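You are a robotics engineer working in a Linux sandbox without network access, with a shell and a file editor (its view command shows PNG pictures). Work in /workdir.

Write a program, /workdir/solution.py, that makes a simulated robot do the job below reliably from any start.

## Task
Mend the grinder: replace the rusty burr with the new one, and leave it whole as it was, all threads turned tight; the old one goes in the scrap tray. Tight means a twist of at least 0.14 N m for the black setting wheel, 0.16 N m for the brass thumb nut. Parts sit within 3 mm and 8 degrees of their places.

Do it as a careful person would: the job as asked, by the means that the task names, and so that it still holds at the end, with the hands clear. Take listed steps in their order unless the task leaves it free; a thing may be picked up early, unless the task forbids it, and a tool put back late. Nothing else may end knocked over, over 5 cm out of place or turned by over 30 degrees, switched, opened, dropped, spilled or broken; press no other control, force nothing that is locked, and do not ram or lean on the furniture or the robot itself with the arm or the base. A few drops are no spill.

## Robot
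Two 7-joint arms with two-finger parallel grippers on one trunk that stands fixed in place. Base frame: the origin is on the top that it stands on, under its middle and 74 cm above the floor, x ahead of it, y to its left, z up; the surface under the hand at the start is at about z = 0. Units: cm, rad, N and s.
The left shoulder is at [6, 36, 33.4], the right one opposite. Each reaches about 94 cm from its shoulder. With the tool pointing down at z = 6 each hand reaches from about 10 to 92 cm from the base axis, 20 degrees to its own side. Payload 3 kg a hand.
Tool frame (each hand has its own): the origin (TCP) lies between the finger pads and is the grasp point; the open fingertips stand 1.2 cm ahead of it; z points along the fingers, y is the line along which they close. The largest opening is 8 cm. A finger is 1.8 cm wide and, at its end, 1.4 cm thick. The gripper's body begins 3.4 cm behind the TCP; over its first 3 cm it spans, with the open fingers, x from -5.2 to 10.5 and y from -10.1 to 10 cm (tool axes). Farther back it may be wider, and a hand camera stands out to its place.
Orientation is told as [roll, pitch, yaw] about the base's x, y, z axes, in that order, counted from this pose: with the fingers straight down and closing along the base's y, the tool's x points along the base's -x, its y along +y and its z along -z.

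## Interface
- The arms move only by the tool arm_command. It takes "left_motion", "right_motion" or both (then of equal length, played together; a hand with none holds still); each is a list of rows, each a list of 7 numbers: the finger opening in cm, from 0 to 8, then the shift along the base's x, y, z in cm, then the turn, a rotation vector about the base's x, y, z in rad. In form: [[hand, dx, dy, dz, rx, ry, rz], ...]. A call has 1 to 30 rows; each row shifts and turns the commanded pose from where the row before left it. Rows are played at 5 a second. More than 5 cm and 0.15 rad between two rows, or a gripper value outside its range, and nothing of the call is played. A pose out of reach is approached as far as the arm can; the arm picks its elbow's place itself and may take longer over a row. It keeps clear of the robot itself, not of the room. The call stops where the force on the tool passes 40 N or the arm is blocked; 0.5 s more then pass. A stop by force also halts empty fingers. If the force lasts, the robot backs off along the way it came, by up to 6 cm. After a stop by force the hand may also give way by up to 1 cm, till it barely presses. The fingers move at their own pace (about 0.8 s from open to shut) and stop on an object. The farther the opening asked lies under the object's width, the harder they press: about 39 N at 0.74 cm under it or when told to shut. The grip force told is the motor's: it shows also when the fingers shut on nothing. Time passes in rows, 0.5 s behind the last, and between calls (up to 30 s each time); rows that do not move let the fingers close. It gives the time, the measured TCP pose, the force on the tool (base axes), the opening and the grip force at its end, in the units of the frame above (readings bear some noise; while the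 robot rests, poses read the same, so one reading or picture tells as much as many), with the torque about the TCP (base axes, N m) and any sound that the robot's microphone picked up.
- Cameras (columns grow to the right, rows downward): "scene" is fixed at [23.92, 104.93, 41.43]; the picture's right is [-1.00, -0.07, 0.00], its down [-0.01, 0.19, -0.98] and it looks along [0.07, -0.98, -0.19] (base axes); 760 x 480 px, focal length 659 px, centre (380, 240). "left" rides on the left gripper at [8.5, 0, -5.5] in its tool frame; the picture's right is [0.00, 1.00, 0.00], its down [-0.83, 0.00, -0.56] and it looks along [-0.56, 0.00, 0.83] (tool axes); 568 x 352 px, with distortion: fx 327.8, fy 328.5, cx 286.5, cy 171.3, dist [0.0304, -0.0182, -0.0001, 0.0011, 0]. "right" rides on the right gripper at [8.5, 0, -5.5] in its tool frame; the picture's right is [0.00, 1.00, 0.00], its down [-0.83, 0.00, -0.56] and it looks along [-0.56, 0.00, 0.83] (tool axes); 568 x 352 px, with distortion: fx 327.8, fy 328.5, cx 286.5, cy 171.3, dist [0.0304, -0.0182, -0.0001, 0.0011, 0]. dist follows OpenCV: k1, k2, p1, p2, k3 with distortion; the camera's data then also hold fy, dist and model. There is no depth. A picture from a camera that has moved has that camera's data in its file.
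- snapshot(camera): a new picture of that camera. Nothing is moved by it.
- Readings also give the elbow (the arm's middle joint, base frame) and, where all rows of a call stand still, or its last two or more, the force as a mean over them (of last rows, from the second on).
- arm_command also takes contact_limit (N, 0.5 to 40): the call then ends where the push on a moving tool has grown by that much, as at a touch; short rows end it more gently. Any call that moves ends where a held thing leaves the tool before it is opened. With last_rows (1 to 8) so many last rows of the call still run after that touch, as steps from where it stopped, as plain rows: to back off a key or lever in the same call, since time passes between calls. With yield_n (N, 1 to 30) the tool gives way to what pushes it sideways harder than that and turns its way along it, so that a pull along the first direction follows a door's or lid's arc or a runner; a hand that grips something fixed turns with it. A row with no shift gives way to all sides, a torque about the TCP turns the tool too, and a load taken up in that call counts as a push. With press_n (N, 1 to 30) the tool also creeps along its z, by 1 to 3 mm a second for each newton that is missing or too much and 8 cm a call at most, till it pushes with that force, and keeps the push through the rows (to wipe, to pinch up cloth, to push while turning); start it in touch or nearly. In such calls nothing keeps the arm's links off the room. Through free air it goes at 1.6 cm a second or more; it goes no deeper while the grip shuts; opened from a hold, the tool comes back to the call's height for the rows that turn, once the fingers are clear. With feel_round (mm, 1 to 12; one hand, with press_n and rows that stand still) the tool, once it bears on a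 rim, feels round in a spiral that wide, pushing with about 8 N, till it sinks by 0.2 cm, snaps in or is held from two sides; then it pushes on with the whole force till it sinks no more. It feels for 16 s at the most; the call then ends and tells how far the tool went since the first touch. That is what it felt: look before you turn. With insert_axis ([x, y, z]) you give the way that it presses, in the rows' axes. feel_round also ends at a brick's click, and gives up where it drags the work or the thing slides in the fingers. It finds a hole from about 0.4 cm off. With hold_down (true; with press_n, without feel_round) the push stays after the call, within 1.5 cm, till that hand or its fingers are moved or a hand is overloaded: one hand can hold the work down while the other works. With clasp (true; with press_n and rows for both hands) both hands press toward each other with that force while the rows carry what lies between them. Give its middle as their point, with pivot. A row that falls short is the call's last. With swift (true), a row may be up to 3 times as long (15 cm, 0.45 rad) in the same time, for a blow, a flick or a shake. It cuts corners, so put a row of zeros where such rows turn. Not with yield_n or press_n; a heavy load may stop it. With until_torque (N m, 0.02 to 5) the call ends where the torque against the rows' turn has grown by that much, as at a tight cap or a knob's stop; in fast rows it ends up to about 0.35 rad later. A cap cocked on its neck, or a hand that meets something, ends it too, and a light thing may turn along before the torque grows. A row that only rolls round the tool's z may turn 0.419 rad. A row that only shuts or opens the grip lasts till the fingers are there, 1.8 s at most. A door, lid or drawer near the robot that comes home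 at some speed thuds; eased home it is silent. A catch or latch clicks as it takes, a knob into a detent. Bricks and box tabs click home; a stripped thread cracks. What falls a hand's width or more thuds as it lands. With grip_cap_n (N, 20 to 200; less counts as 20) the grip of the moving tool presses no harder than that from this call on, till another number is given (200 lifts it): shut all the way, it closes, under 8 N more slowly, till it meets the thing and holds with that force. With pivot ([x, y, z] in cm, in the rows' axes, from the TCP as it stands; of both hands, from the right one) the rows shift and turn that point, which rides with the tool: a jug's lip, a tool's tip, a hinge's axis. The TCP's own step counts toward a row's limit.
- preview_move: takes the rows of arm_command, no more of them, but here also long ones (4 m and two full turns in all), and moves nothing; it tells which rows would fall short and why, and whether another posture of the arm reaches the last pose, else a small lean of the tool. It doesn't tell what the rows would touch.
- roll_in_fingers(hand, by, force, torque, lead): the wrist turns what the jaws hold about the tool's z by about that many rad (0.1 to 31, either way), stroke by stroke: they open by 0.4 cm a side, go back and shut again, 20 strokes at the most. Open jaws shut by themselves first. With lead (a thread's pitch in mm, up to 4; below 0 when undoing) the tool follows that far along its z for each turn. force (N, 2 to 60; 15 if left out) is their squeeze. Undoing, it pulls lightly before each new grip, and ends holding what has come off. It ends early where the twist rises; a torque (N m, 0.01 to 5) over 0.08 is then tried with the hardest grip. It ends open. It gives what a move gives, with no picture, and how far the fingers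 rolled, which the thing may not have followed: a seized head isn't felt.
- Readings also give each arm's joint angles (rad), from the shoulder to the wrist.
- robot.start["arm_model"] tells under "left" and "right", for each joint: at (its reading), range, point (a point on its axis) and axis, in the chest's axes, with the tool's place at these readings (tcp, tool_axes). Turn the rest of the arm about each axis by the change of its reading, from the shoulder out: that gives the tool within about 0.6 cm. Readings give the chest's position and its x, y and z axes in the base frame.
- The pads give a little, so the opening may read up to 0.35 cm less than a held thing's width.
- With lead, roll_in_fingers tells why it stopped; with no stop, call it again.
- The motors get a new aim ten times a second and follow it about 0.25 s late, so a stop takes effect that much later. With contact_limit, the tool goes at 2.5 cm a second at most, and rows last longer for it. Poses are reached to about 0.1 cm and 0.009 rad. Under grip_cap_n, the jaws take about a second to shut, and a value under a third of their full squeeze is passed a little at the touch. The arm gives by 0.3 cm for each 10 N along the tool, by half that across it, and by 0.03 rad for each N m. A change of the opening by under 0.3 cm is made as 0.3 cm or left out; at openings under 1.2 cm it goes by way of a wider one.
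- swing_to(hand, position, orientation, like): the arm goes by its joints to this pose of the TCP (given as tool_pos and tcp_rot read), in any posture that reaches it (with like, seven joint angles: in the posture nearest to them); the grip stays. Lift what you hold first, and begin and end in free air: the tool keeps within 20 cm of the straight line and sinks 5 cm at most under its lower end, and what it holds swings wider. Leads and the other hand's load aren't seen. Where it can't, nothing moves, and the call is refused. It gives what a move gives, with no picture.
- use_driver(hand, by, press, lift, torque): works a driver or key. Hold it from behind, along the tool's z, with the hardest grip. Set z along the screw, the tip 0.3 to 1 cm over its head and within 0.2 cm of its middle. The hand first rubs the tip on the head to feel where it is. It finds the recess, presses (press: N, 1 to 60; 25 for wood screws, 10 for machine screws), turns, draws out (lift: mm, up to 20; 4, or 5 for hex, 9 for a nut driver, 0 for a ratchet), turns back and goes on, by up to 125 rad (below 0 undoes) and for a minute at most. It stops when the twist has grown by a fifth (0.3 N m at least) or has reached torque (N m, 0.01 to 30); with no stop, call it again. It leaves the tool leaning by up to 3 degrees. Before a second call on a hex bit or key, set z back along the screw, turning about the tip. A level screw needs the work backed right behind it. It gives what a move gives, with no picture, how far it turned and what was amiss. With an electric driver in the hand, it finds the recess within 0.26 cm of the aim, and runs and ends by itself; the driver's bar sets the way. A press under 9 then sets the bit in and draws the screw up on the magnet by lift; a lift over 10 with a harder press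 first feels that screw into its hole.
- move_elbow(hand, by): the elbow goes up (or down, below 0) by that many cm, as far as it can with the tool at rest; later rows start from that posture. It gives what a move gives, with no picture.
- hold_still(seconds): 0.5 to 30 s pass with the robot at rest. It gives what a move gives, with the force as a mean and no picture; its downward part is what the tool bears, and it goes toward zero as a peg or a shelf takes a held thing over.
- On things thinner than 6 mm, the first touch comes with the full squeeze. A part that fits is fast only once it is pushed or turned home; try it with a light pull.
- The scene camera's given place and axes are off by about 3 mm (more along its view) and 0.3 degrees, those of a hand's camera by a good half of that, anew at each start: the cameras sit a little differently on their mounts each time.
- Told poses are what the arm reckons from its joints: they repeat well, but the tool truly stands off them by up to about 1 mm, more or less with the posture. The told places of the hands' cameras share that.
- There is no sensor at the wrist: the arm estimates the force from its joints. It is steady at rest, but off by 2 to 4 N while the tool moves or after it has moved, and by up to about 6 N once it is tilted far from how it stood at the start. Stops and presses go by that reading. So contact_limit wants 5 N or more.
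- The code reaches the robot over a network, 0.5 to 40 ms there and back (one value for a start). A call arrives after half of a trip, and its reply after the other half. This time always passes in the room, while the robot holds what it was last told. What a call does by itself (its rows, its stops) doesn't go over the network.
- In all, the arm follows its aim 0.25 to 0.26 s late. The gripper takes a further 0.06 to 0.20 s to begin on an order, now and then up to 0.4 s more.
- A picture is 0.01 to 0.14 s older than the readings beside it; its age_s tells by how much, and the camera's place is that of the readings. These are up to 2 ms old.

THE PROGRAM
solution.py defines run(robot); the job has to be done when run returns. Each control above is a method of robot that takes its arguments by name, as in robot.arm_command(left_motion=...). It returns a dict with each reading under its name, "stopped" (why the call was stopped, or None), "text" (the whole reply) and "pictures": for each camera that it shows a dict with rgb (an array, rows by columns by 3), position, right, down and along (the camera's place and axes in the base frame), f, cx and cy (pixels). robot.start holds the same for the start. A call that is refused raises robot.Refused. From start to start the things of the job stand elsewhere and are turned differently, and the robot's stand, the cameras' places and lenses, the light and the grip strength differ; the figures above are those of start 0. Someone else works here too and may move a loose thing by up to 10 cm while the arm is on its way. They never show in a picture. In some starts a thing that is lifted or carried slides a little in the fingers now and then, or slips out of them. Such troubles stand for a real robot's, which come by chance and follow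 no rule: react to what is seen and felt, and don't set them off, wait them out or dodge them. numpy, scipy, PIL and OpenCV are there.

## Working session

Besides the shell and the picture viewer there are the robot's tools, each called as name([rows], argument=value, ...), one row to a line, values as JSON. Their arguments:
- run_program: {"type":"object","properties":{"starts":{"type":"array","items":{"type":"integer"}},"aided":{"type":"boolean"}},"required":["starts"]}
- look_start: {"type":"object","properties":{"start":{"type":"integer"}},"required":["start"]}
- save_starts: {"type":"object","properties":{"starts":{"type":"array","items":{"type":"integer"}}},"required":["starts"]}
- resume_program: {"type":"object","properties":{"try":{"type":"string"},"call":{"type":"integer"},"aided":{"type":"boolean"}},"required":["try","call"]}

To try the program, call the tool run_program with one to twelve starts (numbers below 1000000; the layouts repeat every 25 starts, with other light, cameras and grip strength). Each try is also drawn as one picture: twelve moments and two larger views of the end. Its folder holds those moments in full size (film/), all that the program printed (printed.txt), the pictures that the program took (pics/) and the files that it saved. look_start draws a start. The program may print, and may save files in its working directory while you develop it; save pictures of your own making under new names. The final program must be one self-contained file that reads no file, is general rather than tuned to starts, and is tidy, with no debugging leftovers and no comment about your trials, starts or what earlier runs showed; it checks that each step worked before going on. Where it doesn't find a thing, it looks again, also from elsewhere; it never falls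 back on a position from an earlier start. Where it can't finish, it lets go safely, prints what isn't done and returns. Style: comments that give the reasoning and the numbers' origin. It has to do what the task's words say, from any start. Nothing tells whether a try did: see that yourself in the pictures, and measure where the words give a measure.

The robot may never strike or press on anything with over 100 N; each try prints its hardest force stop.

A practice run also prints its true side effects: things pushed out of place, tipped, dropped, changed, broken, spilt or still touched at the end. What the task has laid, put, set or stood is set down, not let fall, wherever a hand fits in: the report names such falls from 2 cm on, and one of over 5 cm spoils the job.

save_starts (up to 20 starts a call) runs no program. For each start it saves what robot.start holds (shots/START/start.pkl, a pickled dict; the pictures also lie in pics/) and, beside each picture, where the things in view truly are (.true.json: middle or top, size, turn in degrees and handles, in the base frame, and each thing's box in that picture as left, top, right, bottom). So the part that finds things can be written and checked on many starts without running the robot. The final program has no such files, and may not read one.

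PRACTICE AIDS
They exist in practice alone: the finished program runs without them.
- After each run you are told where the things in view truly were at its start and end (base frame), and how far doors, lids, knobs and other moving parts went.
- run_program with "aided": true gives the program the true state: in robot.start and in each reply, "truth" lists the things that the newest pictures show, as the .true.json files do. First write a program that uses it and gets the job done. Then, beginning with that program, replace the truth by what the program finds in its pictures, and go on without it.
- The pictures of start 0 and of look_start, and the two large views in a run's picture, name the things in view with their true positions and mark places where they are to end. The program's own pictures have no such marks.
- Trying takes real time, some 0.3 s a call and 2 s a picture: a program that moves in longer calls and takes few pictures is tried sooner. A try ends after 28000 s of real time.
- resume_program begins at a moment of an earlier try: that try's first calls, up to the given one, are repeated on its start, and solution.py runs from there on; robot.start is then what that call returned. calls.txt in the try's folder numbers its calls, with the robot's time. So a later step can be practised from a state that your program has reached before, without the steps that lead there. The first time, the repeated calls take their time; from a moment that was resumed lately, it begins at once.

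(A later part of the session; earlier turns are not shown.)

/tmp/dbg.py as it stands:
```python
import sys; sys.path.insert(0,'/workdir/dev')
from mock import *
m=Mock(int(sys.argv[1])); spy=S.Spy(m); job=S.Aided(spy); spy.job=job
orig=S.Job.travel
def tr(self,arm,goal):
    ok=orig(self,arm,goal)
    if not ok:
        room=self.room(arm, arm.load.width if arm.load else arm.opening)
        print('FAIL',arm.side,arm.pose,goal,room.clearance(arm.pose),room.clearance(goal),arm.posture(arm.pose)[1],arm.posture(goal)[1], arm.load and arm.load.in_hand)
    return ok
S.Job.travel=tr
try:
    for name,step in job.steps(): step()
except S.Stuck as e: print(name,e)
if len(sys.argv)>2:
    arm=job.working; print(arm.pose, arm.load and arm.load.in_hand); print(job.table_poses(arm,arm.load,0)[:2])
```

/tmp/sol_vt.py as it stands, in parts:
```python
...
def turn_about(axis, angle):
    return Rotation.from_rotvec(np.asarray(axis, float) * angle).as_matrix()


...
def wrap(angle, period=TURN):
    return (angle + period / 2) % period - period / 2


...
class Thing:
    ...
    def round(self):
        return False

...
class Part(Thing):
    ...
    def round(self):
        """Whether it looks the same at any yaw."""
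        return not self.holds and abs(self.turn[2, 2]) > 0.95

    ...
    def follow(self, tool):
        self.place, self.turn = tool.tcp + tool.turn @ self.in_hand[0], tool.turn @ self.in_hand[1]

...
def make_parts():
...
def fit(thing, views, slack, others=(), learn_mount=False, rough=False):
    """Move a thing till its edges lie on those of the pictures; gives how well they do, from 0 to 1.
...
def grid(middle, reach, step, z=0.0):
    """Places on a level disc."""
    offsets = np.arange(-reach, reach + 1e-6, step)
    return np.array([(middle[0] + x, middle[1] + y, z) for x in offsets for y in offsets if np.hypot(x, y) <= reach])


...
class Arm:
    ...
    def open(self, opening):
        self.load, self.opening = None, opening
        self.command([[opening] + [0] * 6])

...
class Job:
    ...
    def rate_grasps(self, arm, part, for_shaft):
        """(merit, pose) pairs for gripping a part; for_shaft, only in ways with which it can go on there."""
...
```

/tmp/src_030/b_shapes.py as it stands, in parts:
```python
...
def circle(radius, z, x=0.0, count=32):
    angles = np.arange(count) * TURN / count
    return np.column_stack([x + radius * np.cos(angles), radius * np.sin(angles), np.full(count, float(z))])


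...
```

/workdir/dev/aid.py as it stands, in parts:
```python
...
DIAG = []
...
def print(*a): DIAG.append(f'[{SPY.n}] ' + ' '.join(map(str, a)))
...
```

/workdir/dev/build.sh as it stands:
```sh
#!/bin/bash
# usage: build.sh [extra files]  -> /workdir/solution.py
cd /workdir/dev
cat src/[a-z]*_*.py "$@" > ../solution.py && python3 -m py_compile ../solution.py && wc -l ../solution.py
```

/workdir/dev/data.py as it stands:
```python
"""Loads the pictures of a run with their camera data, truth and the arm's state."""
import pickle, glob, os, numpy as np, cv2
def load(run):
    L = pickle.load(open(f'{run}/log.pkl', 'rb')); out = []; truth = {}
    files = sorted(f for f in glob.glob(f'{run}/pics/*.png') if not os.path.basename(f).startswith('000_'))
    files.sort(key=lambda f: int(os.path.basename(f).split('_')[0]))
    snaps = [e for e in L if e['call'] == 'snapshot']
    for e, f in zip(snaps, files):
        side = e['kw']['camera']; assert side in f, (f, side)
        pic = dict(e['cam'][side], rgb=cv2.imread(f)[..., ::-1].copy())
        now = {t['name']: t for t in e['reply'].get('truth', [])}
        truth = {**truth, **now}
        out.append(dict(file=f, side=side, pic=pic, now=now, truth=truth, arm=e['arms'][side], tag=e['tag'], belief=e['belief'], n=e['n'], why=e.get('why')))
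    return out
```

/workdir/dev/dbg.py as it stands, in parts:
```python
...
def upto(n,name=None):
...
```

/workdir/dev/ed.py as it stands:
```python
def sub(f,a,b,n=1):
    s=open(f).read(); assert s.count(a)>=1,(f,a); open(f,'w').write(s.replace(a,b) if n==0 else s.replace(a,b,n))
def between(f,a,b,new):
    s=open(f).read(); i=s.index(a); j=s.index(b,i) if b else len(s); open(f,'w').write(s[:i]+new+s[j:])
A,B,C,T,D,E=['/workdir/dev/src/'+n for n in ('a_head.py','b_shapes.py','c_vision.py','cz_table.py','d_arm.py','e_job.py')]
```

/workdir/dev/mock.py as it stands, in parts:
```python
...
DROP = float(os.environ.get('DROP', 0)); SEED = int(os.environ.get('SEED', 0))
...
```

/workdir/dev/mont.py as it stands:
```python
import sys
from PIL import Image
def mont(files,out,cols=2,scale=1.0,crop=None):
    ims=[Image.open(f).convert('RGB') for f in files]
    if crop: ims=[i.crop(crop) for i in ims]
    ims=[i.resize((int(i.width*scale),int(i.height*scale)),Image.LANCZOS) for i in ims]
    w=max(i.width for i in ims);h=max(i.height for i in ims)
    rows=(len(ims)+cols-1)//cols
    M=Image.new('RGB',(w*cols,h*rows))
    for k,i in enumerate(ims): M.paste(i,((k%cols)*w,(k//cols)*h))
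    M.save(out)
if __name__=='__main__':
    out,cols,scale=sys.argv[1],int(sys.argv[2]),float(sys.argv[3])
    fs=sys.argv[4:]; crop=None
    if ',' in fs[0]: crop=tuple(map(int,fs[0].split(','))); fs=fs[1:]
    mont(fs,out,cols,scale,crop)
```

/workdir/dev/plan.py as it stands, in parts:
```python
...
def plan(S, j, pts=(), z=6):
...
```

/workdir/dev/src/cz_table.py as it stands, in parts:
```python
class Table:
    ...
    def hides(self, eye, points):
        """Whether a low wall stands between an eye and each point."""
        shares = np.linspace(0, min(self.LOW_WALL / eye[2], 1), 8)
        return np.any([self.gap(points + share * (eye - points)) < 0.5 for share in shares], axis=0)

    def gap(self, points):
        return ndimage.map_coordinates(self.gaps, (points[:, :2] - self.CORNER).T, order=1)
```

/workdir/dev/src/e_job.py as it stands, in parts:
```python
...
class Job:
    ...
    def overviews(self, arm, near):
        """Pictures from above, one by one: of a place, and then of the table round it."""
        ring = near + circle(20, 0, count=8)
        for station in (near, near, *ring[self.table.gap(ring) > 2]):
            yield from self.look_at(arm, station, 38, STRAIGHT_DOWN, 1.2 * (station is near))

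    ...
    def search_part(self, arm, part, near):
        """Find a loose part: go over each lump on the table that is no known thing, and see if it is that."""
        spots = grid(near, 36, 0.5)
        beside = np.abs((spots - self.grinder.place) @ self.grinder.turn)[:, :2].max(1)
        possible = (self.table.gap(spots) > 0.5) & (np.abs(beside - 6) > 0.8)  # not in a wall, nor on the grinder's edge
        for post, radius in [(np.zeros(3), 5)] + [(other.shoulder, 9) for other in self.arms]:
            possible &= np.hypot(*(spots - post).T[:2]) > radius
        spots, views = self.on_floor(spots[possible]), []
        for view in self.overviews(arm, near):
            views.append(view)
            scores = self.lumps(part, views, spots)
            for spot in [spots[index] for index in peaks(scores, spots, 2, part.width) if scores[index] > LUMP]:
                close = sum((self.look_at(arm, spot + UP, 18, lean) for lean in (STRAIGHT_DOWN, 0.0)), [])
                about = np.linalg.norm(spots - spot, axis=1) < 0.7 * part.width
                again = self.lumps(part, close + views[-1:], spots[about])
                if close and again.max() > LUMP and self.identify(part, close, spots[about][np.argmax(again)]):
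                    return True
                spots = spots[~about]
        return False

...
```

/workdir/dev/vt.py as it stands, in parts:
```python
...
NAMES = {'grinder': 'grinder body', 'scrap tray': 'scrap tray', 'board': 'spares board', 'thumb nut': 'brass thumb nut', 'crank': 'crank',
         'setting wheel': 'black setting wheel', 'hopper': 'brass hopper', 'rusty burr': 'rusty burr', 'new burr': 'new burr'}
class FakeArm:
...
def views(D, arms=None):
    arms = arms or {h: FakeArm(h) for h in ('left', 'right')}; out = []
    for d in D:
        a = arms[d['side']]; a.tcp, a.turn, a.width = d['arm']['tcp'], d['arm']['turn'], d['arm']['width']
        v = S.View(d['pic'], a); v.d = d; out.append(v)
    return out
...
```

```bash
cd /workdir; tail -22 /tmp/mock33.txt | cut -c1-190; echo; tail -8 /tmp/mock28.txt | cut -c1-190; echo; grep -v " ok t" /tmp/mock44.txt | cut -c1-150 | head -30; cat dev/dbg.py; cat dev/plan.py | head -30
```

```text
[33] find the things ok t=38 call 33 l
[87] take off the thumb nut ok t=121 call 87 l
[108] take off the crank ok t=143 call 108 l
[154] take off the setting wheel ok t=215 call 154 l
[175] take off the hopper ok t=241 call 175 l
[199] put the rusty burr in the tray ok t=272 call 199 l
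   DROP ('new bur', [38, -6], 120)
   stop 217 put on the new burr the held thing left the tool
[217] Trying again: the new burr slipped out of the fingers.
   recognise 232 new burr q 0.98 views 2 at [37.8 -6.   1.4] tilt 120 yaw -44; true [37.8, -6.0, 1.4] 120 -45 edges 0.68
   DROP ('new bur', [26, 6], 180)
   stop 256 put on the new burr the held thing left the tool
[256] Trying again: the new burr slipped out of the fingers.
   recognise 291 new burr q 0.98 views 2 at [25.6  6.   1.1] tilt 180 yaw 180; true [25.6, 6.0, 1.1] 180 -35 edges 0.68
   DROP ('new bur', [31, 1], 0)
   stop 305 put on the new burr the held thing left the tool
[305] Trying again: the new burr slipped out of the fingers.
   recognise 340 new burr q 0.99 views 2 at [31.4  0.6  1.4] tilt 0 yaw 0; true [31.4, 0.6, 1.4] 0 102 edges 0.69
[344] STOPPED put on the new burr: no hand can get at the new burr

[344] put on the hopper ok t=422 call 344 l
[418] The setting wheel is tight, at 0.30 N m.
[420] put on the setting wheel tight ok t=526 call 420 l
[444] put on the crank ok t=550 call 444 l
   DROP ('thumb n', [53, -13], 180)
   stop 458 put on the thumb nut tight the held thing left the tool
[458] Trying again: the thumb nut slipped out of the fingers.
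[539] STOPPED put on the thumb nut tight: the thumb nut is nowhere to be seen

   DROP ('thumb n', [47, 12], 0)
   stop 81 take off the thumb nut the held thing left the tool
[81] Trying again: the thumb nut slipped out of the fingers.
   recognise 96 thumb nut q 0.98 views 2 at [47.1 11.6  1. ] tilt 0 yaw 0; true [47.1, 11.6, 1.0] 0 14 edges 0.69
   DROP ('setting', [49, 32], 180)
   stop 158 take off the setting wheel the held thing left the tool
[158] Trying again: the setting wheel slipped out of the fingers.
   recognise 172 setting wheel q 1.08 views 2 at [48.7 31.5  0.7] tilt 0 yaw 1; true [48.7, 31.5, 0.6] 180 -54 edges 0.79
   DROP ('new bur', [46, 22], 180)
   stop 240 put on the new burr the held thing left the tool
[240] Trying again: the new burr slipped out of the fingers.
   recognise 256 new burr q 0.97 views 2 at [46.3 22.1  1.1] tilt 180 yaw 179; true [46.3, 22.1, 1.1] 180 -49 edges 0.67
[275] Trying again: the new burr needs a fresh look.
   recognise 289 new burr q 0.98 views 2 at [19.7 -4.7  1.4] tilt 120 yaw -15; true [19.7, -4.7, 1.4] 120 -15 edges 0.69
[308] Trying again: the new burr needs a fresh look.
   recognise 322 new burr q 0.98 views 2 at [20.6 -0.3  1.4] tilt 0 yaw 4; true [20.6, -0.3, 1.4] 0 120 edges 0.68
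[425] Trying again: the setting wheel slides over its thread, so it is upside down.
[435] Trying again: the setting wheel needs a fresh look.
   recognise 449 setting wheel q 1.05 views 2 at [20.7 -0.5  0.7] tilt 0 yaw -2; true [20.7, -0.5, 0.6] 180 -109 edges 0.77
[468] Trying again: the setting wheel needs a fresh look.
   recognise 482 setting wheel q 1.08 views 2 at [29.6 -3.9  1.6] tilt 90 yaw -166; true [29.6, -3.8, 1.5] 90 15 edges 0.81
[501] Trying again: the setting wheel needs a fresh look.
   recognise 515 setting wheel q 1.09 views 2 at [37.4 18.1  0.7] tilt 0 yaw -1; true [37.4, 18.1, 0.6] 0 15 edges 0.81
[589] The setting wheel is tight, at 0.30 N m.
[721] The thumb nut is tight, at 0.30 N m.
[731] DONE cpu 193
import sys; sys.path.insert(0,'/workdir/dev')
from mock import *
from plan import plan
np.set_printoptions(precision=2,suppress=True,linewidth=200)
def upto(n,name=None):
    S.TRUTH.clear(); m=Mock(n); spy=S.SPY=S.Spy(m); j=S.Job(spy); spy.job=j
    try:
        for nm,step in j.steps():
            if nm==name: return j
            spy.tag=nm; step()
    except (S.Lost,S.Stuck) as e: print('stopped',e)
    return j
"""Draws a plan of the job's belief."""
import numpy as np, cv2
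def plan(S, j, pts=(), z=6):
    tab = j.table; im = np.zeros(tab.SIZE + (3,), np.uint8); im[tab.gaps > 0] = (90, 90, 90); im[tab.top] = (90, 150, 200)
    im = cv2.resize(im, None, fx=z, fy=z, interpolation=cv2.INTER_NEAREST)
    px = lambda P: np.ascontiguousarray(((np.array(P, float)[..., :2] - tab.CORNER + .5) * z)[..., ::-1].astype(np.int32))
    for t in (j.grinder, j.tray, j.board, *j.parts):
        for c in t.shape.corners: cv2.polylines(im, [cv2.convexHull(px(t.world(c)))], True, (255, 255, 255))
    for b in S.trunk_balls(j.working, j.other(j.working)):
        if b[2] < 40: cv2.circle(im, tuple(px(b).tolist()), int(b[3] * z), (0, 0, 160))
    for a in j.arms: cv2.circle(im, tuple(px(a.tcp).tolist()), 4, (0, 255, 0), -1)
    for p, c in pts: cv2.circle(im, tuple(px(p).tolist()), 3, c, -1)
    return im[::-1, ::-1]
```

```bash
cd /workdir; python3 - <<'E'
import sys; sys.path.insert(0,'dev')
from ed import *
between(T,"    def hides(self, eye, points):","    def gap(self",'''    def hides(self, eye, points):
        """Whether a wall stands between an eye and each point."""
        rays = points + np.linspace(0.05, 0.95, 10)[:, None, None] * (eye - points)
        return (ndimage.map_coordinates(self.heights, (rays[..., :2] - self.CORNER).T, order=0) > rays[..., 2].T).any(1)

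''')
E
dev/build.sh aid.py; cat > /tmp/d1.py <<'E'
import os; os.environ.update(LEAF='1',DROP='0.03',MAXD='3')
import sys; sys.path.insert(0,'/workdir/dev')
from dbg import *
n=int(sys.argv[1]); j=upto(n)
import cv2; cv2.imwrite(f'/workdir/v/p{n}.png',plan(S,j)[...,::-1]*1)
if n==33:
    p=j.new; print(p.place,p.fallen,p.tumbled,j.grinder.place,j.board.place)
    for a in j.arms:
        for fs in (True,False):
            r=j.rate_grasps(a,p,fs); print(a.side,fs,len(r),sorted([round(m,1) for m,_ in r])[-5:])
print('\n'.join(l[:160] for l in S.DIAG[-8:]))
E
(OMP_NUM_THREADS=1 python3 /tmp/d1.py 33 > /tmp/o1 2>&1 & OMP_NUM_THREADS=1 python3 /tmp/d1.py 28 > /tmp/o2 2>&1; wait); tail -16 /tmp/o1; tail -9 /tmp/o2; python3 dev/mont.py v/m1.png 2 0.8 v/p33.png v/p28.png
```

```text
1960 ../solution.py
stopped no hand can get at the new burr
[31.39  0.61 -0.01] False True [ 21.79 -12.47   0.  ] [13.29  4.72  0.  ]
left True 0 []
left False 0 []
right True 0 []
right False 0 []
   DROP ('new bur', [26, 6], 180)
   stop 256 put on the new burr the held thing left the tool
[256] Trying again: the new burr slipped out of the fingers.
   recognise 291 new burr q 0.98 views 2 at [25.6  6.   1.1] tilt 180 yaw 180; true [25.6, 6.0, 1.1] 180 -35 edges 0.68
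   DROP ('new bur', [31, 1], 0)
   stop 305 put on the new burr the held thing left the tool
[305] Trying again: the new burr slipped out of the fingers.
   recognise 340 new burr q 0.99 views 2 at [31.4  0.6  1.4] tilt 0 yaw 0; true [31.4, 0.6, 1.4] 0 102 edges 0.69
stopped the thumb nut is nowhere to be seen
[269] Trying again: the hopper slipped out of the fingers.
   recognise 284 hopper q 0.96 views 2 at [43.9 -9.7  2.8] tilt 83 yaw 94; true [43.9, -9.8, 2.8] 83 94 edges 0.66
[304] Trying again: the hopper needs a fresh look.
   recognise 319 hopper q 0.96 views 2 at [41.  -7.3  3.4] tilt 0 yaw 0; true [41.0, -7.3, 3.4] 0 90 edges 0.66
[418] The setting wheel is tight, at 0.30 N m.
   DROP ('thumb n', [53, -13], 180)
   stop 458 put on the thumb nut tight the held thing left the tool
[458] Trying again: the thumb nut slipped out of the fingers.
```

View /workdir/v/m1.png

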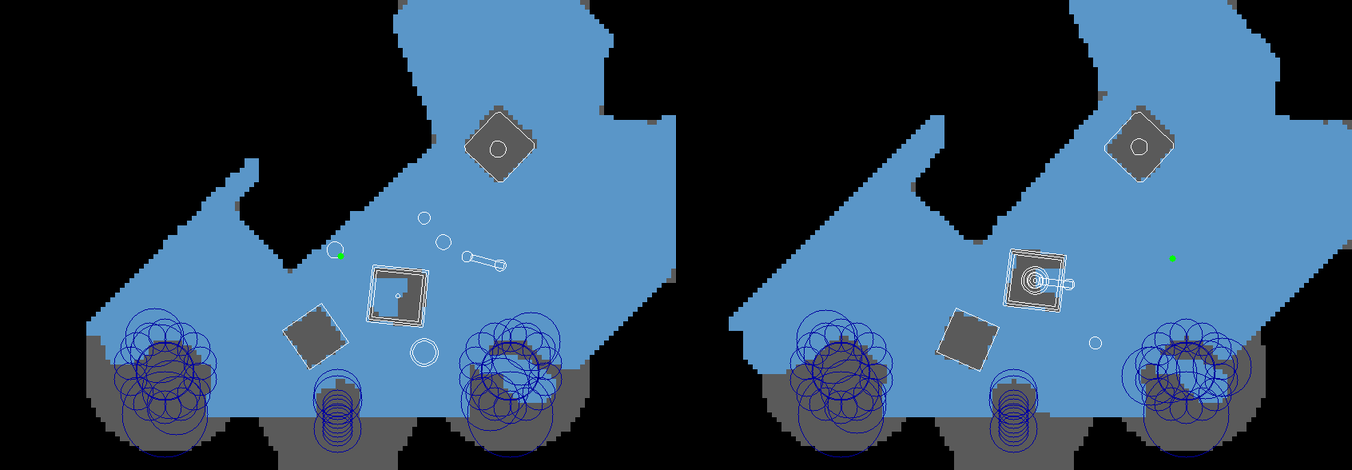

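```bash
cd /workdir; python3 - <<'E'
import sys; sys.path.insert(0,'dev')
from ed import *
sub(E,"ring = near + circle(20, 0, count=8)\n        for station in (near, near, *ring[self.table.gap(ring) > 2]):","rings = near + np.vstack([circle(20, 0, count=8), circle(42, 0, count=12)])\n        for station in (near, near, *rings[self.table.gap(rings) > 2]):")
sub(E,"spots = grid(near, 36, 0.5)","spots = grid(near, 60, 0.5)")
E
python3 - <<'E'
import pickle,glob,numpy as np,os
w=lambda a:(a+90)%180-90
for run in sorted(glob.glob('/workdir/runs/02[6-9]_*')+glob.glob('/workdir/runs/031_*')):
    if not os.path.exists(run+'/log.pkl'): continue
    L=pickle.load(open(run+'/log.pkl','rb')); T={}; out={}; first=None; bel={}
    for e in L:
        r=e.get('reply')
        if isinstance(r,dict):
            T.update({t['name']:t for t in r.get('truth',[])})
        if 'brass hopper' in T and 'grinder body' in T:
            d=T['brass hopper']['yaw']-T['grinder body']['yaw']
            if first is None: first=d
            out[e['tag']]=d
    ks=['put on the hopper','put on the setting wheel tight','put on the crank','check the work']
    if ks[0] in out: print(run[-12:],first,[int(w(out[k])) for k in ks if k in out],end=' | ')
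E
grep -n "^HOPPER" -B1 -A10 dev/src/b_shapes.py; sed -n 1,198p dev/src/b_shapes.py | sed -n '95,198p'
```

```text
/026_start27 0.0 [-1, 0, 0] | /026_start31 0.0 [1, 1, 1, 1] | /026_start36 0.0 [0, 1, 1, 1] | /026_start41 0.0 [0, -1, -1, -1] | /027_start50 0.0 [0, 0, 0, 0] | /027_start51 0.0 [-1, -1, -1, -1] | /027_start52 0.0 [0, 0, 0, 0] | /027_start53 0.0 [0, 0, 0, 0] | /027_start55 0.0 [0, 0, 0, 1] | /027_start57 0.0 [0, 0, 0, 0] | /027_start58 0.0 [-1, 0, 0, 0] | /027_start59 0.0 [0, 0, 0, 0] | /027_start60 0.0 [0, 0, 0, 0] | /027_start62 0.0 [1, 0, 0, 0] | /027_start63 0.0 [-1, -1, -1, -1] | /028_start52 0.0 [0, 0, 0, 0] | /028_start55 0.0 [0, 0, 0, 0] | /028_start59 0.0 [0, 0, 0, 0] | /029_start64 0.0 [1, 1, 1, 0] | /029_start65 0.0 [1, 0, 0] | /029_start66 0.0 [0, 0, 0, -1] | /029_start67 0.0 [1, 1, 1, 1] | /029_start68 0.0 [0, 0, 0, 0] | /029_start77 0.0 [0, 0, 0, 0] | /029_start85 0.0 [-1, -1, -1, -1] | 031_start105 0.0 [0, 0, 0, 0] | 031_start107 0.0 [-3, -2, -2, -3] | 031_start108 0.0 [1, 1, 1, 0] | 031_start110 0.0 [-1, -1, -1, -1] | 98-RUSTY = Shape(BURR_PIECES, BURR_RIMS, marks=[('rust', 1.0, dots(1.0, 1.3)), ('rust', -0.6, dots(3.0, 1.3))])
99:HOPPER = Shape([lathe((2.38, 0), (2.34, 3.3)), lathe((2.34, 3.3), (2.82, 4.7), (2.86, 5.8))],
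100-               [circle(2.86, 5.8), circle(2.66, 5.8), circle(1.0, 5.8), circle(0.43, 5.8),
101-                circle(2.38, 0), circle(1.9, 0), oblong(1.0, 2.6, 0.4, 5.8), oblong(-2.6, -1.0, 0.4, 5.8)],
102-               marks=[('brass', 1.0, np.vstack([dots(2.3, 5.3), dots(1.5, 2.5)])), ('brass', -0.6, dots(5.0, 3.0))])
103-CRANK = Shape([lathe((1.08, 0), (1.08, 1.3)), [oblong(0.8, 7.9, 0.64, 0.37), oblong(0.8, 7.9, 0.64, 0.97)],
104-               lathe((0.6, 0.97), (1.12, 2.25), (1.16, 3.48), (0.85, 3.85), x=7.08)],
105-              [circle(1.08, 1.3), square(0.3, 1.3), circle(1.08, 0)],
106-              marks=[('grey', 1.0, np.vstack([dots(0.6, 1.0), np.linspace((1.5, 0, 0.9), (5.5, 0, 0.9), 10)])),
107-                     ('grey', -0.6, oblong(-2.5, 6, 2.3, 0.6, 2.0))])
108-
109-
# Bright steel mirrors what it stands on, so a burr's outline is faint and its hole counts threefold.
BURR_RIMS = [circle(0.95, 2.57)] + 3 * [circle(0.45, 2.57), circle(0.45, 0)]
BURR = Shape(BURR_PIECES, BURR_RIMS, marks=[('grey', 1.0, dots(0.7, 2.6))])
RUSTY = Shape(BURR_PIECES, BURR_RIMS, marks=[('rust', 1.0, dots(1.0, 1.3)), ('rust', -0.6, dots(3.0, 1.3))])
HOPPER = Shape([lathe((2.38, 0), (2.34, 3.3)), lathe((2.34, 3.3), (2.82, 4.7), (2.86, 5.8))],
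               [circle(2.86, 5.8), circle(2.66, 5.8), circle(1.0, 5.8), circle(0.43, 5.8),
                circle(2.38, 0), circle(1.9, 0), oblong(1.0, 2.6, 0.4, 5.8), oblong(-2.6, -1.0, 0.4, 5.8)],
               marks=[('brass', 1.0, np.vstack([dots(2.3, 5.3), dots(1.5, 2.5)])), ('brass', -0.6, dots(5.0, 3.0))])
CRANK = Shape([lathe((1.08, 0), (1.08, 1.3)), [oblong(0.8, 7.9, 0.64, 0.37), oblong(0.8, 7.9, 0.64, 0.97)],
               lathe((0.6, 0.97), (1.12, 2.25), (1.16, 3.48), (0.85, 3.85), x=7.08)],
              [circle(1.08, 1.3), square(0.3, 1.3), circle(1.08, 0)],
              marks=[('grey', 1.0, np.vstack([dots(0.6, 1.0), np.linspace((1.5, 0, 0.9), (5.5, 0, 0.9), 10)])),
                     ('grey', -0.6, oblong(-2.5, 6, 2.3, 0.6, 2.0))])


@dataclass(eq=False)
class Thing:
    name: str
    shape: Shape
    place: np.ndarray = None
    turn: np.ndarray = None

    @property
    def yaw(self):
        return float(np.arctan2(self.turn[1, 0], self.turn[0, 0]))

    @property
    def tilt(self):
        return float(np.arccos(np.clip(self.turn[2, 2], -1, 1)))

    @property
    def round(self):
        return False

    def stand(self, place, yaw=0.0):
        self.place, self.turn = np.array(place, float), turn_about(UP, yaw)

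    def world(self, points):
        return self.place + points @ self.turn.T


@dataclass(eq=False)
class Part(Thing):
    seat: float = 0.0  # the height of its foot on the grinder
    grip: float = 0.0  # the TCP's height over its foot: the fingertips stay just off what it stands on
    width: float = 0.0  # between the shut fingers
    opening: float = 0.0  # of the fingers on their way round it
    lean: float = 0.0  # of the hand that takes it off the shaft or puts it on
    holds: tuple = ()  # its yaws as seen from the hand, if it is not round
    rests: tuple = ()  # the turns in which it can lie on the table, upright first
    handles: tuple = ()  # points in round pieces, by which it is gripped when it has fallen over
    pitch: float = 0.0  # of its thread
    entry: float = 0.0  # how far over its seat the thread begins
    tight: float = 0.0  # the twist that the task asks for
    squeeze: float = 40.0  # while it is screwed on
    mounted: bool = True
    rise: float = 0.0  # how far over its seat it now sits
    in_hand: tuple = None
    tumbled: bool = False  # whether it was gripped as it lay, rather than upright about its axis

    @property
    def fallen(self):
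        return self.tilt > 0.25

    @property
    def round(self):
        """Whether it looks the same at any yaw."""
        return not self.holds and abs(self.turn[2, 2]) > 0.95

    def lay(self, point, spot, turn):
        """Rest the part in that turn on the level of a spot, with a point of it over the spot."""
        self.place, self.turn = spot - np.append(turn[:2] @ point, (self.shape.extremes @ turn[2]).min()), turn

    def turn_over(self):
        self.place, self.turn = self.world(self.shape.extremes[:, 2].max() * UP), self.turn * [1, -1, -1]

    def resting_tilt(self, tilt):
        """Upright, on its side or upside down: how it ends at the worst if let go of at a tilt."""
        edge = np.arctan2(self.width / 2, self.shape.cloud[:, 2].mean())  # where its middle is over its rim
        return np.digitize(tilt + 0.17, [edge, np.pi - edge]) * TURN / 4

    def come_to_rest(self, spot):
        tilt = self.resting_tilt(self.tilt) * self.tumbled
        self.turn = turn_about(unit(np.cross(self.turn[:, 2], UP)), self.tilt - tilt) @ self.turn
        self.lay(np.zeros(3), spot, self.turn if tilt else turn_about(UP, self.yaw) @ self.rests[0])

    def hold(self, tool):
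        """Note where the part sits in the axes of a tool that grips it as it stands."""
        self.in_hand = (self.place - tool.tcp) @ tool.turn, tool.turn.T @ self.turn
        self.tumbled = self.fallen or apart(tool.tcp, self.place) > 0.6

    def follow(self, tool):
        self.place, self.turn = tool.tcp + tool.turn @ self.in_hand[0], tool.turn @ self.in_hand[1]

    def depth(self, ups):
        """How far the held part reaches under the TCP, given the way up in the tool's axes."""
        return -((self.in_hand[0] + self.shape.extremes @ self.in_hand[1].T) @ ups.T).min(0)

    def upright_lean(self):
        """The lean of the hand at which the held part stands upright."""
        x, _, z = self.in_hand[1][:, 2]
        return float(np.arctan2(x, -z))
```

```bash
cd /workdir; cat runs/030_start107/printed.txt; cat runs/030_start105/printed.txt; sed -n 130,300p dev/src/c_vision.py; ls runs/030_start107/pics/*.png | xargs -n1 basename | tr '\n' ' '
```

```text
Trying again: the new burr slipped out of the fingers.
The setting wheel is tight, at 0.25 N m.
The thumb nut is tight, at 0.31 N m.
The grinder is mended.
Trying again: the fingers met something on their way to the hopper.
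Trying again: the hopper has slid in the fingers.
The setting wheel is tight, at 0.40 N m.
The thumb nut is tight, at 0.32 N m.
The grinder is mended.
    """How well the pictures' colours suit a shape at each of the places; what others cover does not count."""
    clears = [view.clear * (1 - view.cover(others, 2)) for view in views]
    scores = 0.0
    for colour, weight, points in shape.marks:
        found = seen = 0.0
        for view, clear in zip(views, clears):
            pixels = view.project(places[:, None] + points @ turn.T)
            found = found + sample(view.colours[colour] * clear, pixels).mean(1)
            seen = seen + sample(clear, pixels).mean(1)
        scores = scores + weight * found / (seen + 0.2)  # so that a glimpse counts for less than a full view
    return scores


def peaks(scores, places, count, spacing):
    """The indices of the best places that lie at least so far apart."""
    scores, best = scores.copy(), []
    while len(best) < count and scores.max() > -np.inf:
        best.append(np.argmax(scores))
        scores[np.hypot(*(places[:, :2] - places[best[-1], :2]).T) < spacing] = -np.inf
    return best


def slack_of(shift, turn=0.0, lift=0.0, tilt=0.0):
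    """The slack of a thing that stands on a more or less level face."""
    sizes = np.array([shift, shift, lift, tilt, tilt, turn])
    return np.diag(sizes)[sizes > 0]


def fit(thing, views, slack, others=(), learn_mount=False, rough=False):
    """Move a thing till its edges lie on those of the pictures; gives how well they do, from 0 to 1.

    slack has a row (shift, turn) for each way in which the thing may be off, sized by how far.
    With learn_mount, the camera's place on its hand is set right along with it.
    """
    mount, free = views[0].mount, len(slack)
    if learn_mount:  # the task gives about 2 mm and 0.2 degrees
        slack = block_diag(slack, np.diag([0.2] * 3 + [0.004] * 3))
    start = thing.place, thing.turn, mount.copy()

    def put(amounts):
        change = amounts @ slack
        thing.place, thing.turn = start[0] + change[:3], turn_about(change[3:6], 1) @ start[1]
        if learn_mount:
            mount[:] = start[2] + change[6:]

    amounts, quality = np.zeros(len(slack)), 0.0
    dice = np.random.default_rng(0)
    for spread in (1.0,) if rough else (1.0, 0.25, 0.0, 0.0):
        outlines = [(view, *view.outline(thing, others)) for view in views]
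        outlines = [(view, (points - thing.place) @ thing.turn, normals) for view, points, normals in outlines if len(points)]
        if sum(len(points) for _, points, _ in outlines) < 12:
            return 0.0

        # How far each edge point moves along its normal for each way of being off ...
        def offsets(amounts):
            put(amounts)
            return np.concatenate([(view.project(thing.world(points)) * normals).sum(1) for view, points, normals in outlines])
        moves = np.column_stack([offsets(amounts + 0.01 * way) for way in np.eye(len(slack))])
        moves = 100 * (moves - offsets(amounts)[:, None])
        # ... and the picture's edges along that normal, in steps of half a pixel.
        reach = min(spread * np.abs(moves).sum(1).max(), 40) + 5
        steps = np.arange(-2 * int(reach), 2 * int(reach) + 1) / 2
        edges = np.vstack([view.edge_strength(view.project(thing.world(points))[:, None] + steps[:, None] * normals[:, None], normals[:, None])
                           for view, points, normals in outlines])
        rows = np.arange(len(edges))
        at = lambda table, shifts: table[rows, np.clip(np.round(2 * (shifts - steps[0])).astype(int), 0, len(steps) - 1)]

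        change = np.zeros(len(slack))
        if spread:  # try many poses at once, as the nearest edge need not be the right one
            trials = np.zeros((2000, len(slack)))
            trials[1:, :free] = dice.uniform(-spread, spread, (1999, free))
            scores = at(ndimage.gaussian_filter1d(edges, 2.0), trials @ moves.T).mean(1)
            change = trials[np.argmax(scores - 0.02 * ((amounts + trials) ** 2).sum(1))]
        for _ in range(8):  # each point is drawn toward the strong edges within a pixel or two of it
            pull = edges ** 4 * np.exp(-0.5 * ((steps - (moves @ change)[:, None]) / 1.3) ** 2)
            mass = pull.sum(1) + 1e-9
            weighted = moves.T * (mass / (mass + 0.2))
            change = np.linalg.solve(weighted @ moves + 4 * np.eye(len(slack)), weighted @ (pull @ steps / mass) - 4 * amounts)
        amounts = amounts + change
        put(amounts)
        quality = at(edges, moves @ change).sum() / (len(edges) + 5)
    return quality


def fit_best(thing, views, poses, slack, others=()):
    """Fit a thing roughly from each of several (place, turn) pairs, and finely from the best."""
    trials = []
    for thing.place, thing.turn in poses:
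        trials.append((fit(thing, views, slack, others, rough=True), thing.place, thing.turn))
    _, thing.place, thing.turn = max(trials, key=lambda trial: trial[0])
    return fit(thing, views, slack / 2, others)


def find(thing, views, places, turns, others=()):
    """Set a thing where the pictures show it best, among the places and turns; gives that merit.

    Its colours pick the likely places, and its edges decide among them and among the turns.
    """
    size = np.ptp(thing.shape.cloud[:, 1])
    scores = np.array([colour_scores(thing.shape, views, places, turn, others) for turn in turns])
    found = []
    for index in peaks(scores.max(0), places, 2, size / 2):
        edges = fit_best(thing, views, [(places[index], turn) for turn in turns], slack_of(1.3, 0.2), others)
        colours = colour_scores(thing.shape, views, thing.place[None], thing.turn, others)[0]
        found.append((edges + 0.5 * colours, thing.place, thing.turn))
    merit, thing.place, thing.turn = max(found, key=lambda item: item[0])
    return merit


def lump_scores(view, places, part, known):
    """How much each place looks like a lump of a part's size and colour, and whether the picture can tell.

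    The known parts and the lamps' glare do not count.
    """
    eye, axes = view.camera()
    glare = cv2.dilate(cv2.erode(view.colours['glare'], np.ones((9, 9))), np.ones((35, 35)))
    clear = view.clear * (1 - glare) * (1 - view.cover(known, 3))
    ways, middles = circle(1, 0, count=12)[:, None, :2], view.project(places)
    radii = 0.54 * part.width * view.focal[0] / np.maximum((places - eye) @ axes[:, 2], 5)
    rings = lambda *sizes: middles[:, None, None] + ways * np.multiply.outer(radii, sizes)[:, None, :, None]
    pixels = rings(*np.linspace(0.5, 1.4, 13))  # from the burr's top face out to a part's corners
    strengths = (view.edge_strength(pixels, ways) * sample(clear, pixels)).max(2)
    edges = np.sort(strengths, axis=1)[:, :8].mean(1)  # a straight edge fills only the best third
    inside, outside = (sample(view.colours[part.shape.colour] * clear, rings(*sizes)).mean((1, 2)) for sizes in ((0.3, 0.7), (1.9,)))
    return edges + 0.4 * np.maximum(inside - outside, 0), sample(clear, middles)


def colour_share(thing, views):
    """How much of what a thing covers in the pictures has its colour."""
    metal = replace(thing, shape=Shape(thing.shape.pieces[:2]))  # only the crank has a third piece: its wooden knob
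    masks = [view.cover([metal]) * view.clear for view in views]
    found = sum((mask * view.colours[thing.shape.colour]).sum() for mask, view in zip(masks, views))
    return found / (sum(mask.sum() for mask in masks) + 1)


def shows_hole(part, views):
    """Whether the face that a standing part turns up has a hole, which is under half as bright as what surrounds it."""
    top = np.append(part.place[:2], part.world(part.shape.extremes)[:, 2].max())
    shades = [[sample(view.rgb.mean(2), view.project(top + circle(radius, 0))) for radius in (0.15, 0.6)] for view in views]
    return any(inside.min() < 0.5 * np.median(outside) for inside, outside in shades)


def recognise(part, views, spot, others):
    """Lay a part about a spot in the way that suits the pictures best; gives how well its edges do."""
    middle = (part.shape.corners[0].min(0) + part.shape.corners[-1].max(0)) / 2
    points = [middle] if len(part.shape.corners) < 3 else [0.6 * UP, *part.handles]  # the crank's hub or its knob
    slack = slack_of(0.25 * part.width + 0.4, 0.25)
    trials = []
    for rest in part.rests:
        poses = []
        for turn in level_turns(TURN, TURN / 16) if part.holds or abs(rest[2, 2]) < 0.9 else [np.eye(3)]:
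            for point in points:
                part.lay(point, spot, turn @ rest)
                poses.append((fit(part, views, slack, others, rough=True), part.place, part.turn))
        for _, part.place, part.turn in sorted(poses, key=lambda pose: -pose[0])[:2]:
            quality = fit(part, views, slack_of(0.3, 0.15, 0.05, 0.04 * (part.fallen and part.shape is CRANK)), others)
            trials.append((quality - 0.03 * part.fallen, part.place, part.turn))  # in doubt, it stands upright
    quality, part.place, part.turn = max(trials, key=lambda trial: trial[0])
    return quality


def grid(middle, reach, step, z=0.0):
    """Places on a level disc."""
    offsets = np.arange(-reach, reach + 1e-6, step)
    return np.array([(middle[0] + x, middle[1] + y, z) for x in offsets for y in offsets if np.hypot(x, y) <= reach])


def level_turns(period, step=np.radians(15)):
    return [turn_about(UP, yaw) for yaw in np.arange(0, period - 1e-6, step)]


000_left.png 000_right.png 000_scene.png 006_left.png 007_right.png 010_left.png 011_right.png 025_right.png 029_right.png 034_right.png 038_right.png 041_right.png 048_right.png 051_right.png 108_right.png 115_right.png 118_right.png 134_right.png 142_right.png 145_right.png 190_right.png 197_right.png 200_right.png 215_right.png 222_right.png 225_right.png 236_right.png 241_right.png 262_left.png 265_left.png 279_left.png 283_left.png 289_left.png 298_left.png 301_left.png 311_left.png 314_left.png 344_right.png 347_right.png 358_right.png 362_right.png 376_right.png 379_right.png 389_right.png 392_right.png 396_right.png 457_right.png 460_right.png 471_right.png 475_right.png 488_right.png 491_right.png 502_right.png 506_right.png 512_right.png 576_right.png 579_right.png 
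```

```bash
cd /workdir/runs/030_start107/pics; python3 /workdir/dev/mont.py /workdir/v/m1.png 3 0.85 197_right.png 200_right.png 215_right.png 344_right.png 347_right.png 358_right.png 362_right.png 389_right.png 576_right.png
```

```text
(no output)
```

View /workdir/v/m1.png

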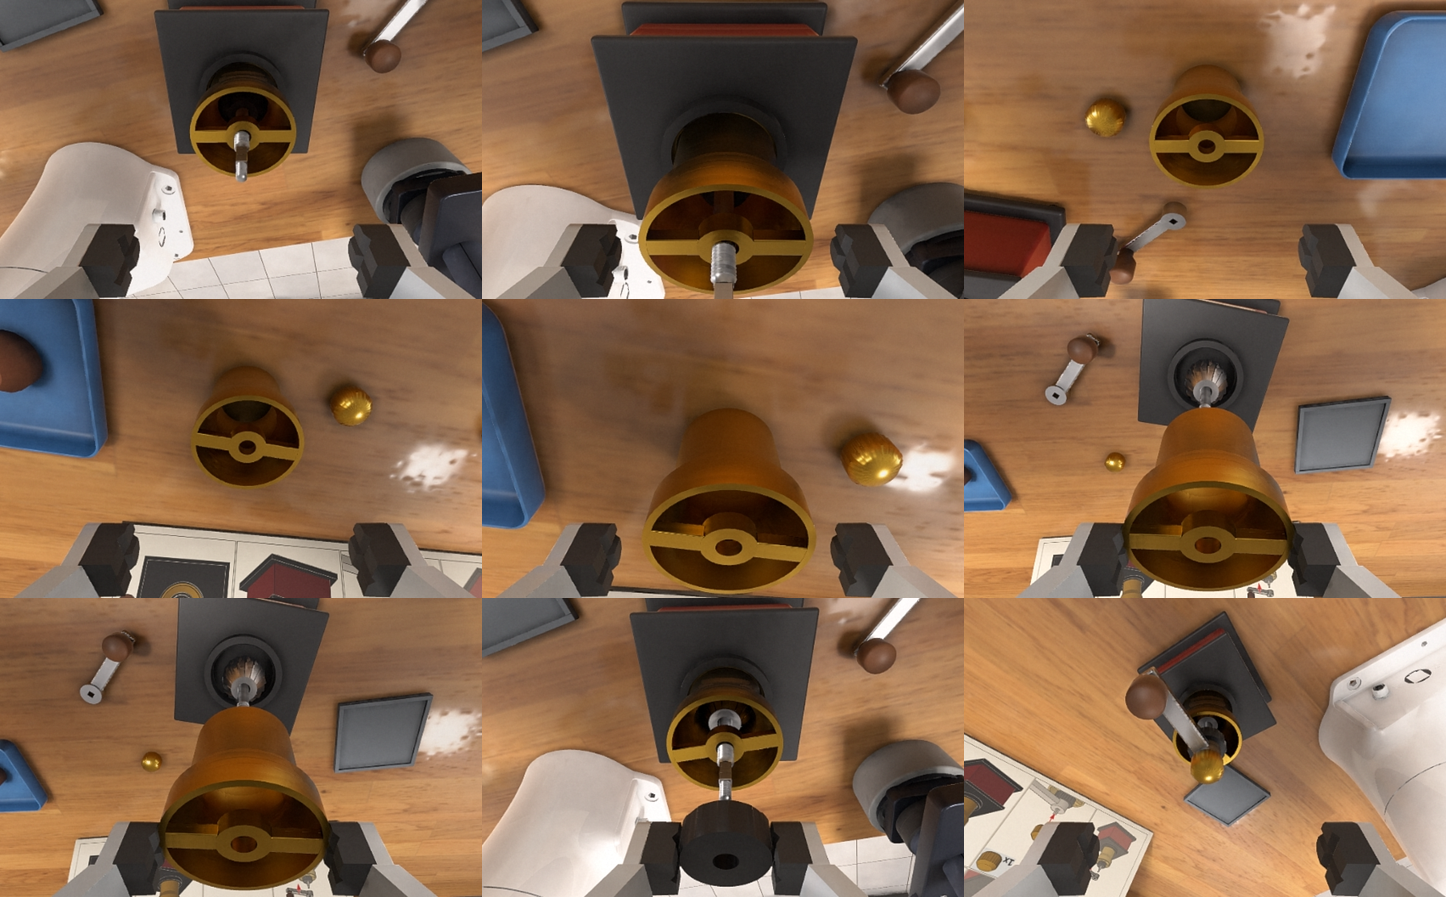

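```bash
cd /workdir; python3 - <<'E'
import pickle,glob,numpy as np,os
w=lambda a,p:(a+p/2)%p-p/2
for name,tag in (('brass hopper','hopper'),('crank','crank')):
  rows=[]
  for run in sorted(glob.glob('/workdir/runs/02[3-9]_*')+glob.glob('/workdir/runs/031_*')):
    if not os.path.exists(run+'/log.pkl'): continue
    L=pickle.load(open(run+'/log.pkl','rb')); T={}
    for k,e in enumerate(L):
        r=e.get('reply')
        if not isinstance(r,dict): continue
        now={t['name']:t for t in r.get('truth',[])}
        if e['call']=='arm_command' and 'grip_cap_n' in e['kw'] and tag in e['tag'] and name in now and name in T and T[name]['tilt']<5:
            side='left' if 'left_motion' in e['kw'] else 'right'; hy=np.degrees(r[side+'_tcp_rot'][2])
            rows.append((round(w(T[name]['yaw']-hy,90)),round(w(now[name]['yaw']-hy,90))))
        T.update(now)
  import collections; print(name,sorted(collections.Counter(rows).items()))
E
```

```text
brass hopper [((-40, -40), 5), ((-29, -29), 1), ((-21, -21), 1), ((-20, -20), 9), ((-19, -19), 2), ((-11, -10), 1), ((-10, -10), 7), ((-9, -9), 2), ((-8, -8), 1), ((-2, -2), 1), ((-1, -1), 1), ((0, 0), 14), ((1, 1), 1), ((10, 9), 1), ((10, 10), 11), ((10, 11), 1), ((11, 10), 2), ((11, 11), 1), ((20, 20), 10), ((20, 21), 1), ((25, 25), 1), ((30, 30), 5), ((40, 40), 6), ((41, 41), 2)]
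crank [((-17, -10), 1), ((-2, -2), 1), ((-2, -1), 1), ((-1, -2), 4), ((-1, -1), 5), ((-1, 0), 1), ((0, -1), 8), ((0, 0), 49), ((0, 1), 3), ((1, 0), 2), ((1, 1), 11), ((1, 2), 1), ((1, 3), 1), ((2, 2), 2)]
```

```bash
cd /workdir; cat dev/t_load.py | head -40; sed -n 1,75p dev/aid.py | cut -c1-220
```

```text
import sys; sys.path.insert(0,'/workdir/dev')
from vt import *
import pickle
run=sys.argv[1]
F=pickle.load(open(f'runs/{run}/fits.pkl','rb'))
for n,who,name,q,p,pl,tn in F:
    if who=='see_load' and (len(sys.argv)<3 or sys.argv[2] in name): print(n,who,name,round(q,2),np.round(pl-p,2),round(np.degrees(np.arccos(tn[2,2])),1))


# ======================= practice only: a log of the calls =======================
import pickle, time, traceback
NAMES = {'grinder': 'grinder body', 'scrap tray': 'scrap tray', 'board': 'spares board', 'thumb nut': 'brass thumb nut', 'crank': 'crank',
         'setting wheel': 'black setting wheel', 'hopper': 'brass hopper', 'rusty burr': 'rusty burr', 'new burr': 'new burr'}
TRUTH = {}
LOG = []
DIAG = []
shout = print
def print(*a): DIAG.append(f'[{SPY.n}] ' + ' '.join(map(str, a)))
class Spy:
    def __init__(s, robot):
        s.r = robot; s.start = robot.start; s.Refused = robot.Refused; s.n = 0; s.job = None; s.tag = ''; s.t = 0
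        s.note(robot.start)
    def note(s, r):
        for t in r.get('truth', []):
            TRUTH[t['name']] = dict(t, n=s.n)
    def __getattr__(s, name):
        f = getattr(s.r, name)
        def call(**kw):
            r = f(**kw); s.n += 1; s.note(r); s.t = r.get('time_s', s.t)
            e = dict(n=s.n, call=name, tag=s.tag, why=[f.name for f in traceback.extract_stack()[-7:-1]], kw=kw, reply={k: v for k, v in r.items() if k not in ('pictures', 'text')})
            if 'pictures' in r:
                e['cam'] = {c: {k: v for k, v in p.items() if k != 'rgb'} for c, p in r['pictures'].items()}
            j = s.job
            if j:
                e['arms'] = {a.side: dict(aim=a.aim, tcp=a.tcp, turn=a.turn, width=a.reading('width'), load=a.load and a.load.name, in_hand=a.load and a.load.in_hand, mount=a.mount.copy(), yaw=a.pose.yaw, lean=a.pose.lea
                e['belief'] = {t.name: (t.place, t.turn, getattr(t, 'mounted', None)) for t in (j.grinder, j.tray, j.board, *j.parts)}
            LOG.append(e)
            if name == 'preview_move':
                for k in r:
                    if 'fall short' in k: DIAG.append(f'   preview {s.n} {s.tag} {r[k][r[k].find('('):][:70]}')
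            if name == 'arm_command':
                for k in r:
                    if 'out of reach' in k or 'sound' in k or 'heard' in k or 'leant' in k: DIAG.append(f'   call {s.n} {s.tag} {k} {str(r[k])[:120]}')
                if r['stopped'] and 'as much as was asked' not in r['stopped']: DIAG.append(f"   stop {s.n} {s.tag} {r['stopped'][:90]}")
            return r
        return call


_fit = fit
def fit(thing, views, slack, *a, **k):
    p = thing.place; q = _fit(thing, views, slack, *a, **k)
    who = traceback.extract_stack()[-2].name
    if who not in ('find', 'recognise', 'fit_best'):
        FITS.append((SPY.n, who, thing.name, q, p, thing.place, thing.turn))
        if q < 0.45: DIAG.append(f'   low {SPY.n} {who} {thing.name} {q:.2f}')
    return q
_recognise = recognise
def recognise(part, views, spot, others):
    e = _recognise(part, views, spot, others); q = e + .3 * colour_share(part, views); t = TRUTH.get(NAMES[part.name], {})
    DIAG.append(f'   recognise {SPY.n} {part.name} q {q:.2f} views {len(views)} at {np.round(part.world(part.shape.extremes.mean(0)), 1)} tilt {np.degrees(part.tilt):.0f} yaw {np.degrees(part.yaw):.0f}; true {t.get("cent
    return e
FITS = []
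JOB = Job
def run(robot):
    global SPY
    SPY = spy = Spy(robot); job = JOB(spy); spy.job = job
    t0 = time.process_time()
    try:
        for name, step in job.steps():
            spy.tag = name
            step()
            print(name, 'ok t=%.0f call %d' % (spy.t, spy.n), job.working.side[0])
        end = 'DONE cpu %.0f' % (time.process_time() - t0)
    except (Lost, Stuck, robot.Refused) as trouble:
        end = f'STOPPED {spy.tag}: {trouble}'
        job.let_go()
    except Exception:
        end = 'CRASH ' + traceback.format_exc()[-300:]; print(traceback.format_exc())
    print(end); shout(end)
    pickle.dump(LOG, open('log.pkl', 'wb')); pickle.dump(FITS, open('fits.pkl', 'wb'))
    open('diag.txt', 'w').write('\n'.join(DIAG) + '\n')
```

```bash
cd /workdir; cat > dev/t_spin.py <<'E'
import sys; sys.path.insert(0,'/workdir/dev')
from vt import *
import pickle, os
res={'hopper':[],'crank':[]}
for run in sorted(glob.glob('/workdir/runs/029_*')+glob.glob('/workdir/runs/031_*')+glob.glob('/workdir/runs/027_*')):
    D=load(run); arms={h:FakeArm(h) for h in ('left','right')}; views(D[:2],arms)
    for d in D:
        a=d['arm']
        if a['load'] in res and 'see_load' in d['why'] and NAMES[a['load']] in d['now']:
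            v=views([d],arms)[0]; v.mount[:]=a['mount']; p=next(t for t in S.make_parts() if t.name==a['load']); true=d['now'][NAMES[p.name]]['yaw']; out=[]
            for off in (0,.17,-.17):
                p.in_hand=a['in_hand']; p.follow(v.d and type('T',(),dict(tcp=a['tcp'],turn=a['turn']))); y0=np.degrees(p.yaw); p.turn=S.turn_about(S.UP,off)@p.turn
                x,y,_=a['turn'].T; slack=np.array([[*.5*x,0,0,0],[*.05*y,0,0,0],[0,0,0,0,0,.2]])
                q=S.fit(p,[v],slack); out.append(S.wrap(np.degrees(p.yaw)-true,180))
            res[p.name].append([S.wrap(y0-true,180)]+out)
for k,r in res.items():
    r=np.array(r); print(k,len(r),'mean',r.mean(0),'sd',r.std(0),'max',abs(r).max(0))
E
python3 dev/t_spin.py 2>&1 | tail -5
```

```text
hopper 44 mean [ 0.09 -0.13 -0.11 -0.44] sd [0.71 0.37 0.37 1.87] max [ 2.81  1.05  1.03 12.46]
crank 44 mean [ 0.26  0.18  0.74 -0.17] sd [1.19 0.78 1.79 1.54] max [2.56 1.73 7.15 9.08]
```

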